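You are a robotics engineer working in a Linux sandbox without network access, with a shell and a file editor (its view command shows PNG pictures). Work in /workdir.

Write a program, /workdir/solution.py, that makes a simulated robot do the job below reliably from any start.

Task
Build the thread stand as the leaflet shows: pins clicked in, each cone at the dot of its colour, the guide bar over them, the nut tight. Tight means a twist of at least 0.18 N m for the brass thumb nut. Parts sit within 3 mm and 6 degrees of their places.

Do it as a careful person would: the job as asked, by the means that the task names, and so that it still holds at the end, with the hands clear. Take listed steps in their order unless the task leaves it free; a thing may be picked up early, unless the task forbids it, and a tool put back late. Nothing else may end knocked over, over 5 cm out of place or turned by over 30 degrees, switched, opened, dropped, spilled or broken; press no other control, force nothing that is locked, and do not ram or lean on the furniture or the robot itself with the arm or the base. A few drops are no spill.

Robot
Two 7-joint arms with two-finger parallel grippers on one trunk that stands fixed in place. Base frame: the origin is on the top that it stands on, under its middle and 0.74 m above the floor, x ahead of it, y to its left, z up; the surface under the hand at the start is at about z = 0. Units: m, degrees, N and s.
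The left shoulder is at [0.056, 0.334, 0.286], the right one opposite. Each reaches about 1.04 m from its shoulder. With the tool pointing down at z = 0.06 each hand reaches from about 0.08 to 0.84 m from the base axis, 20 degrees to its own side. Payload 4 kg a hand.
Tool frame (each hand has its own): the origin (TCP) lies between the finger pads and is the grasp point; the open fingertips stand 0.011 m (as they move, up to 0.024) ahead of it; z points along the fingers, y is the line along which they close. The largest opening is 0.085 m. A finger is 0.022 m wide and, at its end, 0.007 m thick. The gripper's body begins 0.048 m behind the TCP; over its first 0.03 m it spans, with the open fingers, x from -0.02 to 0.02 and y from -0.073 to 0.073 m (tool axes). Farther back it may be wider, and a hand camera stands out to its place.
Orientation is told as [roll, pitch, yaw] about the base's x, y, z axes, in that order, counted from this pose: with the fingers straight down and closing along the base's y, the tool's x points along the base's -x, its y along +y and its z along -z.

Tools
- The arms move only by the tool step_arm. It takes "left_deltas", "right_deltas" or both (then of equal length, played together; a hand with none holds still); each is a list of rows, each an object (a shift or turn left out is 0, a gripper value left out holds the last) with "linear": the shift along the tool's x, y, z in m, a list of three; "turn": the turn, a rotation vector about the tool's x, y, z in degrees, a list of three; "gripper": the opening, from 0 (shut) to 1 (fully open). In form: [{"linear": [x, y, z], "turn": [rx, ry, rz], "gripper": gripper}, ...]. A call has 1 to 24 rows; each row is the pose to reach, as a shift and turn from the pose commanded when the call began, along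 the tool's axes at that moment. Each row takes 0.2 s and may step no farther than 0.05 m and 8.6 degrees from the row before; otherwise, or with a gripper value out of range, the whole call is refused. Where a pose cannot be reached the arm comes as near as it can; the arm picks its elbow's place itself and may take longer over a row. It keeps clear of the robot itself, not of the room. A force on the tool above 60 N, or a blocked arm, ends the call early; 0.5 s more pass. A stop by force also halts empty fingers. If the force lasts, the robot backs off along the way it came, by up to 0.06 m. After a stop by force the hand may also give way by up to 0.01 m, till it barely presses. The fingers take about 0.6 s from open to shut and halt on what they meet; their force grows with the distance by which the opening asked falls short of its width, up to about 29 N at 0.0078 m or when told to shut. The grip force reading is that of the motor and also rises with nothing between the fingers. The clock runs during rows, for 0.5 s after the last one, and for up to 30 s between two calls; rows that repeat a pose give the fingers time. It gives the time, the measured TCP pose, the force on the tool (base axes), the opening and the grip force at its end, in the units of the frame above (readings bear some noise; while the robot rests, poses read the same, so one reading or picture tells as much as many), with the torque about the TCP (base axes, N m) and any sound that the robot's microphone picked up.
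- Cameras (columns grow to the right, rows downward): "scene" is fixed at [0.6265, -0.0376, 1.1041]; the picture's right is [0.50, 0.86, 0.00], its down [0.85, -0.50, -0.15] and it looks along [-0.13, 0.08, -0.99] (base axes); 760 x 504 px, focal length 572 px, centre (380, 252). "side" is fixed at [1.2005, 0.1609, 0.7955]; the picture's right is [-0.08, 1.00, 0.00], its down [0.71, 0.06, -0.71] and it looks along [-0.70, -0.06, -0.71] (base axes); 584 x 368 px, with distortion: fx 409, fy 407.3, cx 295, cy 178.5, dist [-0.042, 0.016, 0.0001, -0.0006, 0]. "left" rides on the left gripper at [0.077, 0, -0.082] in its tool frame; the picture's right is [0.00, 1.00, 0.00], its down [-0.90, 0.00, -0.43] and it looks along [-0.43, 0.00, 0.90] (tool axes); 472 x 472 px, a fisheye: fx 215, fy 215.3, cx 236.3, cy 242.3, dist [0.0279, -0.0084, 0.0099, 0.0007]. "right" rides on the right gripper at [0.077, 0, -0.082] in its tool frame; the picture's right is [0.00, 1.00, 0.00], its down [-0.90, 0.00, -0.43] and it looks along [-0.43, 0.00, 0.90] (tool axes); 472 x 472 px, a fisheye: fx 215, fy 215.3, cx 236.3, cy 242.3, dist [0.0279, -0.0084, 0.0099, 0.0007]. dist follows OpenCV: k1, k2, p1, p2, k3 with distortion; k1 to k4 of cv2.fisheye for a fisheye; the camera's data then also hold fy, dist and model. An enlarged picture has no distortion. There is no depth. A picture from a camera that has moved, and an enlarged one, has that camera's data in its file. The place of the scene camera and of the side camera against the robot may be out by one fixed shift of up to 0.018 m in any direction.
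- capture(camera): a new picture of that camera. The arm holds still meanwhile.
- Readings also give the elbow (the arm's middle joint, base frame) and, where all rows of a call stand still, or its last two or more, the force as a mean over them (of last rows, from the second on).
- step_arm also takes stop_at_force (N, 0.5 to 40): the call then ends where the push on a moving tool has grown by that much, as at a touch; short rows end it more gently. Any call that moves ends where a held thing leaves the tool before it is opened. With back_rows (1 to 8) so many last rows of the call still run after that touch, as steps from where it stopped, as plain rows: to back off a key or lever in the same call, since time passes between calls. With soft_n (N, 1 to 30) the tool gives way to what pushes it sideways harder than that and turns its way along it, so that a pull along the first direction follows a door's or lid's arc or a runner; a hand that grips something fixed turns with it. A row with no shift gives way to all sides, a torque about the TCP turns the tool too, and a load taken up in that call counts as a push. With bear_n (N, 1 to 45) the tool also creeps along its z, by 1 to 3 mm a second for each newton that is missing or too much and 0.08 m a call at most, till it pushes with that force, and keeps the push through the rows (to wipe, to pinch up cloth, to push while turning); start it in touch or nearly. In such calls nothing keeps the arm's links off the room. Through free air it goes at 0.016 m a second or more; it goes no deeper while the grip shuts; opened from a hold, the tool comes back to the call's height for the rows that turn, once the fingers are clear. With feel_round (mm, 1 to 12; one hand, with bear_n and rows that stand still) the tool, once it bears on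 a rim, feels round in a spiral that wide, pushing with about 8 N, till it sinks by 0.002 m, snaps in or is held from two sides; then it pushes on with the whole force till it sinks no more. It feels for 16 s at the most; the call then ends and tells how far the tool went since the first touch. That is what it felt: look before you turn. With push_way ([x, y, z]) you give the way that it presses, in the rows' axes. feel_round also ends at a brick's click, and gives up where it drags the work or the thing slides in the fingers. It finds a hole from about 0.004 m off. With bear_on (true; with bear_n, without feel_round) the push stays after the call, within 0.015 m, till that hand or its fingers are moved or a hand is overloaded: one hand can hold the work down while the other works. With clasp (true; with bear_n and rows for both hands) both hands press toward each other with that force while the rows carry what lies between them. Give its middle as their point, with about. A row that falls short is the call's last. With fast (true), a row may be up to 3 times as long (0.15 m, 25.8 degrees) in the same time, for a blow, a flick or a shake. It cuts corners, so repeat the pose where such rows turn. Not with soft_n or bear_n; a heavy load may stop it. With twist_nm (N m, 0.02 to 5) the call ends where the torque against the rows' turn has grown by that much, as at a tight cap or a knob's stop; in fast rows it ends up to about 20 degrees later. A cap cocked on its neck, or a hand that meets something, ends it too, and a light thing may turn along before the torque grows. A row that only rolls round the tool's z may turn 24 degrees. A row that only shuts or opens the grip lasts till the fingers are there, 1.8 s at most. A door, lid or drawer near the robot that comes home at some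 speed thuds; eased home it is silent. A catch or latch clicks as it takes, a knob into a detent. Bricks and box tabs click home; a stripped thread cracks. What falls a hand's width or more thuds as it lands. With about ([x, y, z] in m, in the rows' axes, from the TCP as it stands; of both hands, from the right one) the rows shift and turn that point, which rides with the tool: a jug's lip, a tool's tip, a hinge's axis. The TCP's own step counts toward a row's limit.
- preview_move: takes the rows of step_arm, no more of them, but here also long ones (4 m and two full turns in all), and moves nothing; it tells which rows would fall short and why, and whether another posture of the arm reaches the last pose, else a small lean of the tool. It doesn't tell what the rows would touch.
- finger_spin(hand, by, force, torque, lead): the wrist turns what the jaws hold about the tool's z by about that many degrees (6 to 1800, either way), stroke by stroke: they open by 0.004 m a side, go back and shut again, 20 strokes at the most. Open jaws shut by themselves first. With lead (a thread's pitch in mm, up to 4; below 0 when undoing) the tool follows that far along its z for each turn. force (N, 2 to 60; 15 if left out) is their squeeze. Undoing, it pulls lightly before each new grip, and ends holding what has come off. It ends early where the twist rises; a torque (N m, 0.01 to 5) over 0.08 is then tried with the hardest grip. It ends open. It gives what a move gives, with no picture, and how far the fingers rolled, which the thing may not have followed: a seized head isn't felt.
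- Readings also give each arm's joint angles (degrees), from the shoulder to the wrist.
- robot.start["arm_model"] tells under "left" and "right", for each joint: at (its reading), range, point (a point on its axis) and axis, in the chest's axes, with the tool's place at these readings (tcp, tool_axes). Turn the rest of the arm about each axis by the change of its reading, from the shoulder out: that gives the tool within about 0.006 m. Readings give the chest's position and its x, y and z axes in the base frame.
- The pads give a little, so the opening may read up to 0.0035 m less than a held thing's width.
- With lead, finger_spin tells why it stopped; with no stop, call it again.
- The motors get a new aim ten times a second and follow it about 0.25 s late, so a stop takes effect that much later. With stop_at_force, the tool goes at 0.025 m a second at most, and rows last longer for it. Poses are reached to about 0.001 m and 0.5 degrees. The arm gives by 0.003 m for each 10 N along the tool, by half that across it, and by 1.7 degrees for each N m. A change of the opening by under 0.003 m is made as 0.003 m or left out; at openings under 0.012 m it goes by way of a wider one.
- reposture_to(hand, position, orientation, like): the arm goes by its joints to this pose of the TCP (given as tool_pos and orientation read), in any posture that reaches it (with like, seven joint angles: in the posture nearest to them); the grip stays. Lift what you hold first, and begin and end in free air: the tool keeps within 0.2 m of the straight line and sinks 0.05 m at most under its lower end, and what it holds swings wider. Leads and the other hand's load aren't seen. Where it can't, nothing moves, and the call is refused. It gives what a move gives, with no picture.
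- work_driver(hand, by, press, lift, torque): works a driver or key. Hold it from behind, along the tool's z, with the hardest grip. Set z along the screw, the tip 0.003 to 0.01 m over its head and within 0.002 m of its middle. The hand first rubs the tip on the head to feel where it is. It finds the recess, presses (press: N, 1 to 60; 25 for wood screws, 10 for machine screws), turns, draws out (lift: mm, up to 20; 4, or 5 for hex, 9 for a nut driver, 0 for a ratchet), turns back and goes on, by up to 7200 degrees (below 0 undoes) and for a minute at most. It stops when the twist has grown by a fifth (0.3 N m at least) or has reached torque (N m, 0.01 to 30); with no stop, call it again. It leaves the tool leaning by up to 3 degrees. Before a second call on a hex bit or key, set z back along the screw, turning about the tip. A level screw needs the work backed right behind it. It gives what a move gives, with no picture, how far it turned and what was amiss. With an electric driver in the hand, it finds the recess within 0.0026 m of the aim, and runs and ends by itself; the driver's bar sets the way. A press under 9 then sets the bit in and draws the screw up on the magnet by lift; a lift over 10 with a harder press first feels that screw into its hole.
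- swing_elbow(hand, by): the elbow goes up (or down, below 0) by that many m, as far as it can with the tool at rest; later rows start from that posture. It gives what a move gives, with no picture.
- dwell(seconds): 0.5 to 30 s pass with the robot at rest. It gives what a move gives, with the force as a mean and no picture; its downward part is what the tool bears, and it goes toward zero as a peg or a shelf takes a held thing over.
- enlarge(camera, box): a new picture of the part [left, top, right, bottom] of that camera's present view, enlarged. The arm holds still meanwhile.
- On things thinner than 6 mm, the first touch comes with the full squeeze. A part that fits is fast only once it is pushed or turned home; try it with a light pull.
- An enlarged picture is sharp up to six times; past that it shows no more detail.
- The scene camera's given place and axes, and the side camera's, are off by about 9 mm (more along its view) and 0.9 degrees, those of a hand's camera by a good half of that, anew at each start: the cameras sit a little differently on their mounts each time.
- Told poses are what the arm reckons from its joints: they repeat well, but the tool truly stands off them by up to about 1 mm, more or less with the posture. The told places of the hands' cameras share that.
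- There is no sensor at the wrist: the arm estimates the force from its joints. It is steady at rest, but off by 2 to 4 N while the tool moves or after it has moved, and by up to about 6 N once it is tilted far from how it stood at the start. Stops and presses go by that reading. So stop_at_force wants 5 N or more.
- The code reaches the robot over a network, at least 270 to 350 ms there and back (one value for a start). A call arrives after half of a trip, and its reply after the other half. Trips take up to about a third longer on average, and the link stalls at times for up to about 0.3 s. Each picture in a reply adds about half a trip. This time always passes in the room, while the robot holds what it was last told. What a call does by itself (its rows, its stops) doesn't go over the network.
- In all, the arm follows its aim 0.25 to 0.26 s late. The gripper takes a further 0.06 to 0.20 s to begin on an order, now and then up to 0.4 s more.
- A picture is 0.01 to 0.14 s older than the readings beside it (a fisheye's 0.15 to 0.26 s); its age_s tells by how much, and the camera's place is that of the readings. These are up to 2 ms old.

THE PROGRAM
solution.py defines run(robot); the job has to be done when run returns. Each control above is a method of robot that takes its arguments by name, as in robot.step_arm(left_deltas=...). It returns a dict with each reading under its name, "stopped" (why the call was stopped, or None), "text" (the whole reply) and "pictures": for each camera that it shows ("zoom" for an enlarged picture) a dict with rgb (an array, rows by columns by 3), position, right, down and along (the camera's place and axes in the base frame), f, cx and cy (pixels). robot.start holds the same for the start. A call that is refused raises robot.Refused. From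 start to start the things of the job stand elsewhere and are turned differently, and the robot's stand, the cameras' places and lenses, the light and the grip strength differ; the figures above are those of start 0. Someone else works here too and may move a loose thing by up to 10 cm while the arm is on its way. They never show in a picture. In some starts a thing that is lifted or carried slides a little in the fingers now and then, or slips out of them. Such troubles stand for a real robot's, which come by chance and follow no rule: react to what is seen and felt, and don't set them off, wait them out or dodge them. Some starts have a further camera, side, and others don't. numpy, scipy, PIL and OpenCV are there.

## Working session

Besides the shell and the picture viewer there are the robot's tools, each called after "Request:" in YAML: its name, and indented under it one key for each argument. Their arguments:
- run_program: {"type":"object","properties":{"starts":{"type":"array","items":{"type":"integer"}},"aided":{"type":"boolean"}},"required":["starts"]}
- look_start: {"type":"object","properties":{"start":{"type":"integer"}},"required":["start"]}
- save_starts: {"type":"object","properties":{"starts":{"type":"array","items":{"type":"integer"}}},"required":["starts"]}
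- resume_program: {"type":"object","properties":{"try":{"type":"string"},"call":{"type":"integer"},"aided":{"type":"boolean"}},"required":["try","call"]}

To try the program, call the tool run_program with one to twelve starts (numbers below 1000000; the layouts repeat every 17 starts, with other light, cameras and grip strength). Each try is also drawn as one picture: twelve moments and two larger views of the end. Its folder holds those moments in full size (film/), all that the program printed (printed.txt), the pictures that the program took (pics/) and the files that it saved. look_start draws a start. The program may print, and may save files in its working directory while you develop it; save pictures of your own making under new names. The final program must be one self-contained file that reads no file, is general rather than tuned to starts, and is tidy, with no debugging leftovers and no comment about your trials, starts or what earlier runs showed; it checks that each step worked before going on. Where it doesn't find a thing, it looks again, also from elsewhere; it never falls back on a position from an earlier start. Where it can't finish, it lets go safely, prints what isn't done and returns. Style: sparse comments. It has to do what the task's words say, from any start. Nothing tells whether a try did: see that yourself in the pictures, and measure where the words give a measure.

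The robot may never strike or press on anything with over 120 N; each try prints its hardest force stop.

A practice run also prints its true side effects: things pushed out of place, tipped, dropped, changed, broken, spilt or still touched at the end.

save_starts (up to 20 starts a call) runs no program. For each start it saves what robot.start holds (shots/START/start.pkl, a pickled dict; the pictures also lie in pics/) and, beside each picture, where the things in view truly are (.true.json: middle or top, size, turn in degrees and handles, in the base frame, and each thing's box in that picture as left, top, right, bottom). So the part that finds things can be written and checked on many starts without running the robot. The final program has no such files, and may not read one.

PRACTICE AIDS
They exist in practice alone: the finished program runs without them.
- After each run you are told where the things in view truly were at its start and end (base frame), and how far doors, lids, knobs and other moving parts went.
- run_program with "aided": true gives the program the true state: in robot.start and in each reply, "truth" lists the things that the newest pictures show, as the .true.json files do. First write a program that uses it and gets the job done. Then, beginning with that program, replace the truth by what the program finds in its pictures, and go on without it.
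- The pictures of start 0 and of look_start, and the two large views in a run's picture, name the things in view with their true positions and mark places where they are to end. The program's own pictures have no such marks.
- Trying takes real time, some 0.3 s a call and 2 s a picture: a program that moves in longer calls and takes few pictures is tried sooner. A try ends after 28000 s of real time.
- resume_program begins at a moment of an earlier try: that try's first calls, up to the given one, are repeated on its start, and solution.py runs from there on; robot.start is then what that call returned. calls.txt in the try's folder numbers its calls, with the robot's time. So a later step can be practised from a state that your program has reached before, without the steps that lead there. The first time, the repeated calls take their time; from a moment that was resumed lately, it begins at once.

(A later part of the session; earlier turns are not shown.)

```bash
cd /workdir && wc -l src/* && cat src/a_geom.py src/b_parts.py
```

```text
  182 src/a_geom.py
  178 src/b_parts.py
  297 src/c_vision.py
  221 src/d_arm.py
  292 src/e_cell.py
  419 src/f_job.py
 1589 total
"""Builds the thread stand: pins, cone holders, cones, mast, guide bar, thumb nut."""
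import itertools
import math
from contextlib import suppress

import cv2
import numpy as np
from scipy import ndimage
from scipy.optimize import least_squares
from scipy.spatial import ConvexHull
from scipy.spatial.transform import Rotation

MM = 0.001
UP = np.array([0.0, 0.0, 1.0])
HANDS = ("left", "right")
TOOL_DOWN = np.diag([-1.0, 1.0, -1.0])


class Trouble(Exception):
    """A step did not work; it may be tried again."""


def wrap(angle, period=360.0):
    return (angle + period / 2) % period - period / 2


def unit(v):
    return v / (np.linalg.norm(v, axis=-1, keepdims=True) + 1e-12)


def heading(v):
    return math.degrees(math.atan2(v[1], v[0]))


def rot(axis, degrees):
    x, y, z = axis
    k = np.array([[0.0, -z, y], [z, 0.0, -x], [-y, x, 0.0]])
    a = math.radians(degrees)
    return np.eye(3) + math.sin(a) * k + (1 - math.cos(a)) * k @ k


def turn_of(matrix):
    return Rotation.from_matrix(matrix).as_rotvec(degrees=True)


class Pose:
    def __init__(self, p, R=None):
        self.p = np.array(p, float)
        self.R = np.eye(3) if R is None else np.array(R, float)

    def __mul__(self, other):
        return Pose(self.p + self.R @ other.p, self.R @ other.R)

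    def __call__(self, points):
        return np.asarray(points, float) @ self.R.T + self.p

    def inv(self):
        return Pose(-self.R.T @ self.p, self.R.T)

    def moved(self, shift):
        return Pose(self.p + shift, self.R)

    def raised(self, dz):
        return self.moved(UP * dz)

    def nudged(self, step):
        """Shifted and turned (radians) along its own axes."""
        return self * Pose(step[:3], Rotation.from_rotvec(step[3:6]).as_matrix())

    def spun(self, degrees, point):
        """Turned about the plumb line through a point."""
        turn = rot(UP, degrees)
        return Pose(point + turn @ (self.p - point), turn @ self.R)

    def toward(self, other, share):
        turn = Rotation.from_rotvec(turn_of(self.R.T @ other.R) * share, degrees=True)
        return Pose(self.p + (other.p - self.p) * share, self.R @ turn.as_matrix())

    def gap(self, other):
        return np.linalg.norm(self.p - other.p), np.linalg.norm(turn_of(self.R.T @ other.R))

    @property
    def yaw(self):
        return heading(self.R[:, 0])

    @property
    def tilt(self):
        return math.degrees(math.acos(np.clip(self.R[2, 2], -1, 1)))

    @property
    def lying(self):
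        return self.tilt > 45


def scatter(pose, spans, steps):
    """Poses within the spans along (m) and about (degrees) a pose's axes, itself first."""
    ranges = [sorted(np.arange(-round(span / step), round(span / step) + 1) * step, key=abs) for span, step in zip(spans, steps)]
    turns = Rotation.from_rotvec(list(itertools.product(*ranges[3:])), degrees=True).as_matrix()
    shifts = pose(list(itertools.product(*ranges[:3])))
    return [Pose(p, R) for R in pose.R @ turns for p in shifts]


def upright(p, yaw=0.0):
    return Pose(p, rot(UP, yaw))


def tool_pose(p, yaw, lean=0.0, roll=0.0):
    """Fingers down; a lean above 0 lifts the side with the camera."""
    return Pose(p, rot(UP, yaw) @ rot((1, 0, 0), roll) @ rot((0, 1, 0), lean) @ TOOL_DOWN)


def split(pose):
    """Yaw, lean and roll of a tool pose."""
    x, y, z = pose.R[2]
    return heading(pose.R[:, 1]) - 90, math.degrees(math.atan2(x, -z)), math.degrees(math.asin(y))


class Kinematics:
    """One arm's joints, for planning with the elbow up."""

    def __init__(self, start, hand):
        model = start["arm_model"][hand]
        chest = Pose(start["chest position"], np.array(start["chest axes"]).T)
        self.at = np.array(model["at"], float)
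        self.low, self.high = np.array(model["range"], float).T
        self.points = chest(model["point"])
        self.axes = unit(np.array(model["axis"], float) @ chest.R.T)
        self.tool = chest * Pose(model["tcp"], Rotation.from_matrix(np.array(model["tool_axes"]).T).as_matrix())
        self.shoulder = np.array([*self.points[0, :2], self.points[1, 2]])
        self.upper = np.linalg.norm(self.points[3] - self.points[1])
        self.fore = np.linalg.norm(self.points[5] - self.points[3])
        self.hand = np.linalg.norm(self.tool.p - self.points[5])
        self.home = np.array([0.0, 30.0, 0.0, 80.0, 0.0, 70.0, 0.0])

    def forward(self, q):
        R, t = np.eye(3), np.zeros(3)
        points, axes = np.empty((7, 3)), np.empty((7, 3))
        for i in range(7):
            points[i], axes[i] = R @ self.points[i] + t, R @ self.axes[i]
            turn = rot(axes[i], q[i] - self.at[i])
            R, t = turn @ R, turn @ (t - points[i]) + points[i]
        return Pose(t, R) * self.tool, points, axes

    def forearms(self, poses):
        """Points along the forearm for each tool pose."""
        wrists = np.array([pose.p - pose.R[:, 2] * self.hand for pose in poses])
        way = unit(wrists - self.shoulder)
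        reach = np.linalg.norm(wrists - self.shoulder, axis=1, keepdims=True)
        along = (self.upper ** 2 - self.fore ** 2 + reach ** 2) / (2 * reach)
        rise = np.sqrt(np.maximum(self.upper ** 2 - along ** 2, 0))
        elbows = self.shoulder + way * along + unit(UP - way * way[:, 2:]) * rise
        return np.stack([wrists + (elbows - wrists) * share for share in (0.15, 0.3, 0.5)], 1)

    def solve(self, pose):
        """Joint angles with the elbow up, or None where the pose is out of reach."""
        to_wrist = pose.p - pose.R[:, 2] * self.hand - self.shoulder
        reach = np.linalg.norm(to_wrist)
        if not abs(self.upper - self.fore) + 0.02 < reach < self.upper + self.fore - 0.004:
            return None
        q = self.home.copy()
        _, points, axes = self.forward(q)
        q[0] = wrap(heading(to_wrist) - heading(np.cross(axes[1], UP))) * np.sign(axes[0, 2])
        q[3] = math.degrees(math.acos((reach ** 2 - self.upper ** 2 - self.fore ** 2) / (2 * self.upper * self.fore)))
        q[1] = math.degrees(math.acos(to_wrist[2] / reach) - math.asin(self.fore * math.sin(math.radians(q[3])) / reach))
        _, points, axes = self.forward(q)
        fore, z = unit(points[5] - points[3]), pose.R[:, 2]
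        bend = math.degrees(math.acos(np.clip(fore @ z, -1, 1)))
        q[5] = bend
        q[4] = self._angle(axes[4], self.forward(q)[0].R[:, 2], z)
        now, _, axes = self.forward(q)
        q[6] = self._angle(axes[6], now.R[:, 0], pose.R[:, 0])
        return q

    @staticmethod
    def _angle(axis, a, b):
        return math.degrees(math.atan2(axis @ np.cross(a, b), a @ b - (a @ axis) * (b @ axis)))

    def margin(self, q):
        """Degrees to the nearest joint limit or stretched elbow."""
        if q is None:
            return -99.0
        return min((q - self.low).min(), (self.high - q).min(), q[3] - 15, q[5] - 5, 100 - abs(q[4]))


# Shapes of the parts, given in mm with z up from the part's foot. An edge is a row of
# point, tangent, polarity (+1: darker inside, -1: brighter inside, 0: either) and weight.

def circle(x, y, z, r, polarity=0, weight=1.0):
    a = np.linspace(0, 2 * np.pi, int(np.clip(5 * r, 20, 56)), endpoint=False)
    c, s, o = np.cos(a), np.sin(a), np.ones_like(a)
    return np.c_[(x + r * c) * MM, (y + r * s) * MM, z * MM * o, -s, c, 0 * o, polarity * o, weight * o]


def line(a, b, polarity=0, weight=1.0, count=None):
    a, b = np.array(a, float), np.array(b, float)
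    count = count or int(np.clip(np.linalg.norm(b - a) / 5, 7, 36))
    t = np.linspace(0.15, 0.85, count)[:, None] if count <= 8 else (np.arange(count)[:, None] + 0.5) / count
    return np.c_[(a + (b - a) * t) * MM, np.tile([*unit(b - a), polarity, weight], (count, 1))]


def outline(corners, z, polarity=0, weight=1.0):
    return np.vstack([line((*a, z), (*b, z), polarity, weight) for a, b in zip(corners, corners[1:] + corners[:1])])


def rectangle(x, y, z, hx, hy, polarity=0, weight=1.0):
    return outline([(x - hx, y - hy), (x + hx, y - hy), (x + hx, y + hy), (x - hx, y + hy)], z, polarity, weight)


class Part:
    """boxes: (x, y, half x, half y, z0, z1); rounds and flanks: (z0, z1, r0, r1) about the z axis;
    period: the turn after which it looks the same; tilts: those at which it comes to rest when dropped."""

    def __init__(self, name, top, edges, boxes=(), rounds=(), flanks=(), period=0, tilts=(0,)):
        self.name, self.top, self.period, self.tilts = name, top * MM, period, tilts
        self.edges = np.vstack(edges)
        self.boxes, self.rounds, self.flanks = (np.array(s, float) * MM for s in (boxes, rounds, flanks))
        self.radius = np.linalg.norm(self.edges[:, :2], axis=1).max()
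        balls = []
        for z0, z1, r0, r1 in self.rounds:
            for t, a in itertools.product(np.linspace(0, 1, 2 + int((z1 - z0) / 0.02)), np.arange(8) * np.pi / 4):
                r = r0 + (r1 - r0) * t
                balls.append((r * math.cos(a), r * math.sin(a), z0 + (z1 - z0) * t, 0))
            balls.append((0, 0, z0, 0))
        for x, y, hx, hy, z0, z1 in self.boxes:
            spans = ((x - hx, x + hx), (y - hy, y + hy), (z0, z1), (0, 0))
            balls += itertools.product(*({*np.linspace(a, b, 2 + int((b - a) / 0.02))} for a, b in spans))
        self.balls = np.array(balls)
        self.middle = (self.balls.min(0) + self.balls.max(0))[:3] / 2

    def resting(self, place, level=0.0, tilt=0.0):
        """Its pose on a level top, with its middle over a place."""
        pose = Pose([0, 0, 0], rot((0, 1, 0), tilt))
        return pose.moved([*(place[:2] - pose(self.middle)[:2]), level - pose(self.balls[:, :3])[:, 2].min()])

    def distance(self, points):
        x, y, z = np.moveaxis(points, -1, 0)
        nearest = np.full(x.shape, 9.0)
        gaps = [(abs(x - cx) - hx, abs(y - cy) - hy, abs(z - (z0 + z1) / 2) - (z1 - z0) / 2)
                for cx, cy, hx, hy, z0, z1 in self.boxes]
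        gaps += [(np.hypot(x, y) - np.interp(z, (z0, z1), (r0, r1)), abs(z - (z0 + z1) / 2) - (z1 - z0) / 2)
                 for z0, z1, r0, r1 in self.rounds]
        for gap in map(np.array, gaps):
            outside = np.sqrt((np.maximum(gap, 0) ** 2).sum(0))
            nearest = np.minimum(nearest, outside + np.minimum(gap.max(0), 0))
        return nearest

    def edges_from(self, eye):
        """The fixed edges and the outlines of the round flanks as seen from a point."""
        edges = [self.edges]
        for z0, z1, r0, r1 in self.flanks:
            cosine = (r0 + (r1 - r0) / (z1 - z0) * (eye[2] - z0)) / max(np.hypot(*eye[:2]), 1e-6)
            if abs(cosine) < 0.8:
                for a in math.atan2(eye[1], eye[0]) + math.acos(cosine) * np.array([1, -1]):
                    c, s = math.cos(a), math.sin(a)
                    ends = np.array([[r0 * c, r0 * s, z0], [r1 * c, r1 * s, z1]]) / MM
                    edges.append(line(*ends, count=18))
        return np.vstack(edges)


PLATE_TOP = 20 * MM
HOLES = [np.array([x, 0.0, 20.0]) * MM for x in (-78, 0, 78)]
DOTS = [np.array([x, -37.4, 20.3]) * MM for x in (-78, 0, 78)]
SOCKET = np.array([0.0, 65.0, 48.0]) * MM
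PIN_SEATS = [np.array([x, 0.0, 6.0]) * MM for x in (-75, -28, 19)]
MAST_SEAT = np.array([72.0, 0.0, 4.0]) * MM
SHOULDER = 225 * MM
REST_TOP = 14 * MM

BASE = Part(
    "base", 20,
    [circle(x, 0, 20, 5.2, 1) for x in (-78, 0, 78)] + [circle(x, -37.4, 20.3, 6) for x in (-78, 0, 78)]
    + [rectangle(0, 65, 48, 7.2, 7.2, 1), rectangle(0, 19.3, 20, 118, 67, 0, 0.15),
       rectangle(0, 19.3, 0, 118, 67, 0, 0.05)],
    boxes=[(0, 19.3, 118, 67, 0, 20), (0, 65, 13.7, 13.7, 20, 48)], period=360)
BLOCK = Part(
    "pin block", 26, [rectangle(0, 0, 26, 100, 35), rectangle(0, 0, 0, 100, 35, 0, 0.3)],
    boxes=[(0, 0, 100, 35, 0, 26)], period=180)
PIN = Part(
    "pin", 90, [circle(0, 0, 90, 4), circle(0, 0, 89, 5), circle(0, 0, 1, 5)],
    rounds=[(0, 89, 5, 5), (89, 90, 5, 4)], flanks=[(2, 86, 5, 5)], tilts=(90,))
HOLDER = Part(
    "cone holder", 50,
    [circle(0, 0, 50, 5.3, 1), circle(0, 0, 50, 12, 0, 0.3), circle(0, 0, 4.3, 26)],
    rounds=[(0, 4, 26, 26), (4, 46, 19.5, 14.3), (46, 50, 14.3, 12)], flanks=[(14, 44, 18.3, 14.55)],
    tilts=(0, 105.6))
CONE = Part(
    "cone", 105,
    [circle(0, 0, 105, 8.1, 1), circle(0, 0, 104.4, 11, 0, 0.3), circle(0, 0, 90, 19.8, 0, 0.4), circle(0, 0, 10, 29, 0, 0.4)],
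    rounds=[(0, 10, 23, 22), (10, 90, 29, 19.8), (90, 105, 12.5, 11)], flanks=[(14, 86, 28.5, 20.3)],
    tilts=(0, 96.6))
MAST = Part(
    "mast", 225,
    [rectangle(0, 0, 225, 7, 7), rectangle(0, 0, 1, 7, 7), circle(0, 0, 245, 1.8, 0, 0.3)]
    + [line((x, y, 2), (x, y, 222)) for x in (-7, 7) for y in (-7, 7)],
    boxes=[(0, 0, 7, 7, 0, 225), (0, 0, 4.5, 4.5, 225, 234)], rounds=[(234, 245, 3, 3)], flanks=[(235, 243, 3, 3)],
    period=90, tilts=(90,))
STUD = Part(
    "stud", 245, [circle(0, 0, 245, 1.8), circle(0, 0, 243.8, 3, 0, 0.5), circle(0, 0, 234.3, 3, 0, 0.5)],
    rounds=[(234, 243.8, 3, 3), (243.8, 245, 3, 1.8)], flanks=[(235, 243, 3, 3)])
BAR = Part(
    "guide bar", 10,
    [circle(x, -65, 10.3, r, p) for x in (-78, 0, 78) for r, p in ((5.2, -1), (2.5, 1))]
    + [rectangle(0, 0, 10, 4.7, 4.7, 0, 0.3),
       outline([(-88, -72), (88, -72), (88, -58), (12, -58), (12, 12), (-12, 12), (-12, -58), (-88, -58)], 10, 0, 0.3)],
    boxes=[(0, -65, 88, 7, 0, 10), (0, -23, 12, 35, 0, 10)], period=360)
NUT = Part(
    "nut", 15, [circle(0, 0, 15, 3.2, 1), circle(0, 0, 15, 13.8, 0, 0.5), circle(0, 0, 3.4, 13.7, 0, 0.2)],
    rounds=[(0, 3, 7, 7), (3, 15, 13.8, 13.8)], tilts=(0, 90))
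RODS = (PIN, MAST)


class Thing:
    """A part at a place: loose, or fixed to the thing or hand that carries it."""

    def __init__(self, part, pose, parent=None, colour=None):
        self.part, self.local, self.parent, self.colour = part, pose, parent, colour
        self.lost = False

    @property
    def pose(self):
        return self.parent.pose * self.local if self.parent else self.local

    def put(self, pose, parent=None, lost=False):
        self.parent, self.lost = parent, lost
        self.local = parent.pose.inv() * pose if parent else pose

    @property
    def middle(self):
        return self.pose(self.part.middle)

    @property
    def points(self):
        return self.pose(self.part.balls[:, :3])

    def distance(self, points):
        return self.part.distance(self.pose.inv()(points))

    def __str__(self):
        return f"{self.colour} {self.part.name}" if self.colour else self.part.name


def fingertip(opening):
    """How far the fingertips stand ahead of the TCP."""
    return 0.011 + math.sqrt(0.05715 ** 2 - (opening / 2 - 0.0057) ** 2) - 0.0437


def hand_balls(opening):
    """The hand as balls (x, y, z, radius) in the tool frame; the pads come first."""
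    y, tip = opening / 2 / MM, fingertip(opening) / MM
    pads = [(x, y + 3.7, tip - z, 3.7) for x in (-7.5, 0, 7.5) for z in (3.5, 11, 18.5, 26, 33.5)]
    side = [(x, y + 9, tip - z, 5.5) for x in (-6, 6) for z in (11, 20, 29)]
    for t in np.linspace(0, 1, 5):
        side += [(x, y + 22 + (38 - y) * t, (tip - 43) * (1 - t) - 82 * t, 9.5) for x in (-6, 6)]
        side += [(x, y + 10 + (3 - y) * t, (tip - 43) * (1 - t) - 76 * t, 9) for x in (-11, 11)]
    side += [(0, 14, -65, 20), (0, 34, -76, 18), (0, 14, -100, 27), (-41, 7, -88, 14), (-41, 7, -103, 14),
             (62, 32, -146, 18), (62, 10, -146, 18)]
    middle = [(0, 0, -z, r) for z, r in ((120, 39), (150, 39), (185, 40), (225, 44), (270, 48), (310, 50))]
    middle += [(73, 0, -95, 17), (87, 0, -92, 17), (50, 0, -110, 12)]
    mirror = np.array([1, -1, 1, 1])
    return np.vstack([pads, pads * mirror, side, side * mirror, middle]) * MM
```

```bash
cd /workdir && cat src/c_vision.py
```

```text
def picture_pose(picture):
    axes = np.array([picture["right"], picture["down"], picture["along"]], float).T
    return Pose(picture["position"], Rotation.from_matrix(axes).as_matrix())


def lens(picture, points):
    """Pixels of points given in the camera's own frame."""
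    x, y, z = np.moveaxis(points, -1, 0)
    if picture.get("model") == "fisheye":
        r = np.hypot(x, y) + 1e-12
        angle = np.arctan2(r, z)
        scale = angle * np.polyval([*picture["dist"][3::-1], 1], angle ** 2) / r
    else:
        scale = 1 / np.maximum(z, 1e-4)
    fx, fy = picture["f"], picture.get("fy", picture["f"])
    return np.stack([picture["cx"] + fx * x * scale, picture["cy"] + fy * y * scale], -1)


def apart(part, a, b):
    """How far a part moves at most from one pose to the other."""
    return np.linalg.norm(a(part.balls[:, :3]) - b(part.balls[:, :3]), axis=1).max()


def edge_field(rgb):
    """The direction of the sharp edges, as vectors at twice their angle."""
    gx, gy = (cv2.Sobel(rgb, cv2.CV_32F, *order) / 8 for order in ((1, 0), (0, 1)))
    power = (gx * gx + gy * gy).sum(-1)
    ridge = np.maximum(np.sqrt(power) - cv2.GaussianBlur(np.sqrt(power), (0, 0), 2), 0)
    weight = ridge / (ridge + 0.8) / (power + 1)
    return np.dstack([(gx * gx - gy * gy).sum(-1), 2 * (gx * gy).sum(-1)]) * weight[..., None]


def patch_field(part, rgb, cell):
    """Where the picture shows thread or brass, or else grey patches no wider than the part."""
    r, g, b = np.moveaxis(rgb, -1, 0)
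    if part in (CONE, NUT):
        patch = np.clip((np.hypot(2 * r - g - b, math.sqrt(3) * (g - b)) / (r + g + b + 1) - 0.45) / 0.15, 0, 1)
    else:
        disc = cv2.getStructuringElement(cv2.MORPH_ELLIPSE, (int((2 * part.radius + 0.01) / cell) | 1,) * 2)
        patch = np.tanh(cv2.morphologyEx(b - r / 2, cv2.MORPH_TOPHAT, disc) / 20)
    return np.dstack([patch, 0 * patch]).astype(np.float32)


def patch_stencil(part):
    """Points in and around a lying part, weighted for and against, the ends most."""
    points = np.array(list(itertools.product([0], np.arange(-40, 41) * MM, np.arange(-10, 260) * MM)))
    gap = part.distance(points)
    weight = np.where(abs(points[:, 2] - part.middle[2]) > part.middle[2] - 0.025, 3, 1)
    inside, around = weight * (gap < -MM), weight * (gap > 1.5 * MM) * (gap < 7 * MM)
    values = inside / inside.sum() - around / around.sum()
    return points[values != 0], np.c_[values, 0 * values][values != 0]


class Fit:
    """seen: the share of a part that nothing hides; support: the share of that which the picture bears out."""

    def __init__(self, pose, support=0.0, seen=0.0):
        self.pose, self.support, self.seen = pose, support, seen
        self.colour = None

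    def good(self, support=0.7, seen=0.3):
        return self.support >= support and self.seen >= seen


class View:
    """A picture with its camera's corrected place; balls are the fingers that block it."""

    def __init__(self, picture, correction=np.zeros(6), balls=()):
        self.picture, self.balls = picture, balls
        self.tool = None
        self.told = picture_pose(picture)
        self.camera = self.told.nudged(correction)
        self.rgb = cv2.GaussianBlur(np.asarray(picture["rgb"], np.float32), (0, 0), 0.6)

    def project(self, points):
        return lens(self.picture, self.camera.inv()(points))

    def pixel(self, point):
        return max(self.camera.inv()(point)[2], 0.02) / self.picture["f"]

    def shows(self, points, border=4):
        uv = self.project(points)
        return ((uv > border) & (uv < np.array(self.rgb.shape[1::-1]) - border)).all(-1)

    def sample(self, uv):
        flat = (uv.reshape(-1, uv.shape[-2], 2) - 0.5).astype(np.float32)
        colours = [ndimage.map_coordinates(self.rgb[..., k], flat[..., ::-1].transpose(2, 0, 1), order=1,
                                           mode="nearest") for k in range(3)]
        return np.stack(colours, -1).reshape(*uv.shape[:-1], 3)

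    def colour(self, pose, edges):
        points = pose(edges[:, :3])
        return np.median(self.sample(self.project(points)[None])[0], axis=0)

    def unblocked(self, points):
        """Which points lie in the picture and not behind the fingers."""
        rays = points - self.camera.p
        free, lengths, rays = self.shows(points), np.linalg.norm(rays, axis=-1), unit(rays)
        for *centre, radius in self.balls:
            offset = centre - self.camera.p
            along = rays @ offset
            free &= (along > lengths) | (offset @ offset - along ** 2 > (radius + 0.7 * MM) ** 2)
        return free

    def free(self, points, own, others):
        """Which points nothing hides."""
        rays = unit(self.camera.p - points)
        steps = np.r_[1, 2, 3.5, 5, 7, np.arange(10, 130, 4), np.arange(130, 280, 6)] * MM
        march = points[:, None] + rays[:, None] * steps[:, None]
        free = self.unblocked(points) & (own.distance(march) > -0.25 * MM).all(1)
        low, high = march[..., :2].min((0, 1)), march[..., :2].max((0, 1))
        for other in others:
            reach = other.part.radius + other.part.top * math.sin(math.radians(other.pose.tilt)) + 0.01
            if (other.pose.p[:2] > low - reach).all() and (other.pose.p[:2] < high + reach).all():
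                free &= (other.distance(march) > np.minimum(1.5 * MM, 0.2 * steps) - 0.5 * MM).all(1)
        return free

    def find_edges(self, points, tangents, polarity, reach):
        """Looks across each edge; gives the pixels found, the normals and which were found."""
        uv = self.project(points)
        along = unit(self.project(points + tangents * 1e-4) - uv)
        normal = np.c_[-along[:, 1], along[:, 0]]
        offsets = np.arange(-math.ceil(2 * reach) - 3, math.ceil(2 * reach) + 3.5) / 2
        strip = uv[:, None, None] + np.array([-1.2, 0, 1.2])[:, None, None] * along[:, None, None]
        colours = self.sample(strip + offsets[:, None] * normal[:, None, None])
        across = (colours[:, :, 4:] - colours[:, :, :-4]).mean(1) / 2
        sideways = np.linalg.norm(colours[:, 2, 2:-2] - colours[:, 0, 2:-2], axis=-1) / 2.4
        size = np.linalg.norm(across, axis=-1)
        strength = np.where(polarity[:, None] == 0, size, across.sum(-1) / math.sqrt(3) * polarity[:, None])
        offsets = offsets[2:-2]
        peak = (strength[:, 1:-1] >= strength[:, :-2]) & (strength[:, 1:-1] > strength[:, 2:])
        peak &= (strength[:, 1:-1] > 2.5) & (sideways[:, 1:-1] < 0.6 * size[:, 1:-1] + 0.7)
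        merit = peak * np.sqrt(abs(strength[:, 1:-1])) * np.exp(-0.7 * (offsets[1:-1] / reach) ** 2)
        rows, best = np.arange(len(uv)), merit.argmax(1) + 1
        a, b, c = (strength[rows, best + k] for k in (-1, 0, 1))
        offset = offsets[best] + 0.25 * np.clip((c - a) / np.maximum(2 * b - a - c, 1e-6), -1, 1)
        return uv + normal * offset[:, None], normal, merit.max(1) > 0

    def fit(self, part, pose, slack, reach=4 * MM, others=()):
        """Fits a part's edges. slack: how far it may be off along (m) and about (degrees) its axes."""
        slack = np.maximum(np.r_[slack[:3], np.radians(slack[3:])], 1e-6)
        step, pixel = np.zeros(6), self.pixel(pose(part.middle))
        reach = max(reach / pixel, 2.5)
        for stage, span in enumerate((reach, reach * 0.6, max(reach / 3, 2), max(reach / 6, 1.5), 1.5)):
            now = pose.nudged(step)
            if stage in (0, 2):
                edges = part.edges_from(now.inv()(self.camera.p))
                total = edges[:, 7].sum()
                riders = [Thing(t.part, now * t.local) if getattr(t.parent, "part", None) is part else t for t in others]
                edges = edges[self.free(now(edges[:, :3]), Thing(part, now), riders)]
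                if len(edges) < 8:
                    return Fit(pose)
            found, normal, valid = self.find_edges(now(edges[:, :3]), edges[:, 3:6] @ now.R.T, edges[:, 6], span)

            def misses(x):
                return ((self.project(pose.nudged(x)(edges[:, :3])) - found) * normal).sum(1)

            miss = misses(step)
            slopes = np.array([(misses(step + d) - miss) / 1e-5 for d in np.eye(6) * 1e-5]).T
            change = np.zeros(6)
            for scale in np.maximum(span * np.array([1, 0.5, 0.3, 0.25, 0.25]), 0.5):
                weight = valid * edges[:, 7] / (1 + ((miss + slopes @ change) / scale) ** 2) ** 2 / (2 * scale) ** 2
                normal_matrix = slopes.T @ (slopes * weight[:, None]) + np.diag(slack ** -2)
                change = -np.linalg.solve(normal_matrix, slopes.T @ (weight * miss) + step / slack ** 2)
            step += change
        hit = valid & (abs(misses(step)) < max(1.0, 0.3 * MM / pixel))
        weight = edges[:, 7]
        return Fit(pose.nudged(step), weight[hit].sum() / weight.sum(), weight.sum() / total)

    def rank(self, edges, shifts, turns, blur):
        """How well the edges match the picture at each of many poses."""
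        field = cv2.GaussianBlur(edge_field(self.rgb), (0, 0), blur)
        scores = []
        for first in range(0, len(shifts), 2000):
            p, R = shifts[first:first + 2000], turns[first:first + 2000]
            points = np.einsum("nij,kj->nki", R, edges[:, :3]) + p[:, None]
            uv = self.project(points)
            tx, ty = np.moveaxis(unit(self.project(points + np.einsum("nij,kj->nki", R, edges[:, 3:6]) * 1e-4) - uv), -1, 0)
            seen = cv2.remap(field, (uv - 0.5).astype(np.float32), None, cv2.INTER_LINEAR)
            scores.append((seen[..., 0] * (ty * ty - tx * tx) - seen[..., 1] * 2 * tx * ty) @ edges[:, 7])
        return np.concatenate(scores) / edges[:, 7].sum()

    def best_of(self, part, poses, slack, others=(), most=5):
        """Fits a part from the likeliest of many poses around the first."""
        edges = part.edges_from(poses[0].inv()(self.camera.p))
        edges = edges[self.free(poses[0](edges[:, :3]), Thing(part, poses[0]), others)]
        if len(edges) < 8:
            return Fit(poses[0])
        blur = max(1.0, 0.5 * MM / self.pixel(poses[0](part.middle)))
        scores = self.rank(edges, np.array([p.p for p in poses]), np.array([p.R for p in poses]), blur)
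        starts = []
        for i in np.argsort(-scores)[:200]:
            if len(starts) < most and all(apart(part, poses[i], other) > 2.5 * MM for other in starts):
                starts.append(poses[i])
        return max((self.fit(part, pose, slack, 1.5 * MM, others) for pose in starts), key=lambda f: f.support)

    def candidates(self, part, guess, radius, swing, most):
        """Likely poses: the guess, shifted by up to the radius and spun by up to the swing.
        A standing part is matched by the edges of its top, a lying one by its patch of colour."""
        lying, centre = guess.lying, guess(part.middle)
        z = centre[2] if lying else guess.p[2] + part.top
        extent = np.linalg.norm((guess(part.balls[:, :3]) - centre)[:, :2], axis=1).max()
        step, swing = min(6, 0.16 / extent), min(swing, 180 if lying else part.period / 2)
        fine = max(0.8 * self.pixel([*centre[:2], z]), 0.4 * MM)
        shrink = max(1, round(min(extent / 40, 1.8 * MM) / fine))
        cell = fine * shrink
        size = cv2.getOptimalDFTSize(int(2 * (radius + extent) / cell) + 24)
        axis = (np.arange(size * shrink) - (size // 2 + 0.5) * shrink + 0.5) * fine
        grid = np.stack(np.broadcast_arrays(centre[0] + axis[None], centre[1] + axis[:, None], z), -1)
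        uv = (self.project(grid) - 0.5).astype(np.float32)
        flat = cv2.remap(self.rgb, uv[..., 0], uv[..., 1], cv2.INTER_LINEAR, borderMode=cv2.BORDER_REPLICATE)
        if lying:
            field = patch_field(part, cv2.resize(flat, (size, size), interpolation=cv2.INTER_AREA), cell)
            field *= self.unblocked(grid[::shrink, ::shrink])[..., None]
            points, values = patch_stencil(part)
        else:
            field = cv2.resize(edge_field(flat) * self.shows(grid, 1)[..., None], (size, size), interpolation=cv2.INTER_AREA)
            field = cv2.GaussianBlur(field, (0, 0), 1.1) - cv2.GaussianBlur(field, (0, 0), 6)
            edges = part.edges[abs(part.edges[:, 2] - part.top) < MM]
            points = edges[:, :3]
        spectrum = cv2.dft(field, flags=cv2.DFT_COMPLEX_OUTPUT)
        best, best_spin = np.zeros((size, size), np.float32), np.zeros((size, size))
        for spin in np.linspace(-swing, swing, 1 + math.ceil(2 * swing / step)):
            pose = guess.spun(spin, centre)
            if not lying:
                tx, ty, _ = pose.R @ edges[:, 3:6].T
                values = np.c_[ty * ty - tx * tx, -2 * tx * ty] / len(edges)
            x, y, _ = np.round((pose(points) - centre) / cell).astype(int).T
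            stencil = np.zeros((size, size, 2), np.float32)
            np.add.at(stencil, (y % size, x % size), values)
            product = cv2.mulSpectrums(spectrum, cv2.dft(stencil, flags=cv2.DFT_COMPLEX_OUTPUT), 0, conjB=True)
            score = cv2.idft(product, flags=cv2.DFT_SCALE)[..., 0]
            best_spin[score > best] = spin
            best = np.maximum(best, score)
        axis = (np.arange(size) - size // 2) * cell
        best *= np.hypot(axis[None], axis[:, None]) <= radius
        peaks = best == ndimage.maximum_filter(best, int((40 if lying else 6) * MM / cell) | 1)
        ranked = sorted(zip(*np.nonzero(peaks & (best > max(0.025, 0.45 * best.max())))), key=lambda ij: -best[ij])
        return [Fit(guess.spun(best_spin[i, j], centre).moved([axis[j], axis[i], 0]), best[i, j], 1.0) for i, j in ranked[:most]]

    def fit_fallen(self, part, pose, others):
        """Fits a part that may rest with one side higher."""
        middle = pose * Pose(part.middle)
        if pose.lying:
            poses = scatter(middle, [0, 3 * MM, 8 * MM, 9, 15, 0], [MM, 1.5 * MM, 2 * MM, 3, 5, 1])
            slack = [5 * MM, 3 * MM, 4 * MM, 3, 5, 0]
        else:
            poses = scatter(middle, [4 * MM, 4 * MM, 0, 16, 16, 3], [2 * MM] * 3 + [4, 4, 1.5])
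            slack = [3 * MM, 3 * MM, 8 * MM, 4, 4, 2]
        return self.best_of(part, [p * Pose(-part.middle) for p in poses], slack, others, 2)


HUES = {"red": 0, "yellow": 48, "green": 130, "blue": 220}


def name_colour(shares):
    r, g, b = shares
    hue = heading([2 * r - g - b, math.sqrt(3) * (g - b)])
    return "black" if np.ptp(shares) < 0.23 else min(HUES, key=lambda name: abs(wrap(hue - HUES[name])))


def cone_colour(view, pose):
    """The thread's colour against the white of the core."""
    return name_colour(view.colour(pose, circle(0, 0, 91, 16.5)) / (view.colour(pose, circle(0, 0, 105, 9.6)) + 1))


def dot_colours(view, pose):
    """The dots' colours against the grey of the plate."""
    ratios = [view.colour(pose, circle(*dot / MM, 3)) / (view.colour(pose, circle(*dot / MM, 8.3)) + 1) for dot in DOTS]
    return tuple(name_colour(ratio / ratio.max()) for ratio in ratios)


def looks_right(view, part, pose):
    """Tells a part from a chance match of edges by its shades."""
    def shade(*shape):
        return view.colour(pose, shape[0](*shape[1:]))

    if pose.lying:
        ground = view.colour(upright(pose(part.middle)), circle(0, 0, 0, part.top / MM / 2 + 25))
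        return ground[0] > 1.35 * ground[2] or ground.sum() < 420
    if part is BASE:
        return len(set(dot_colours(view, pose)) - {"black"}) >= 2
    if part is BLOCK:
        inside, around = shade(rectangle, 0, 0, 26, 90, 25), shade(rectangle, 0, 0, 0, 125, 60)
        return inside[0] > 1.15 * inside[2] and inside[0] > 1.08 * inside[1] and 0.2 < inside[1] / around[1] < 0.85
    if part is BAR:
        stem, eyelets = shade(rectangle, 0, -30, 10, 6, 15), [shade(circle, x, -65, 10, 3.8) for x in (-78, 0, 78)]
        crossbar = shade(rectangle, 0, -65, 10, 65, 3)
        return min(map(sum, eyelets)) > 1.2 * stem.sum() and np.ptp(stem / (crossbar + 1)) < 0.3 * stem.sum() / crossbar.sum()
    if part is NUT:
        face = shade(circle, 0, 0, 15, 9)
        return shade(circle, 0, 0, 15, 1.2).sum() < 0.7 * face.sum() and face[0] >= face[2]
    if part is HOLDER:
        return shade(circle, 0, 0, 50, 2.5).sum() < 0.7 * shade(circle, 0, 0, 50, 8.5).sum()
    return True
```

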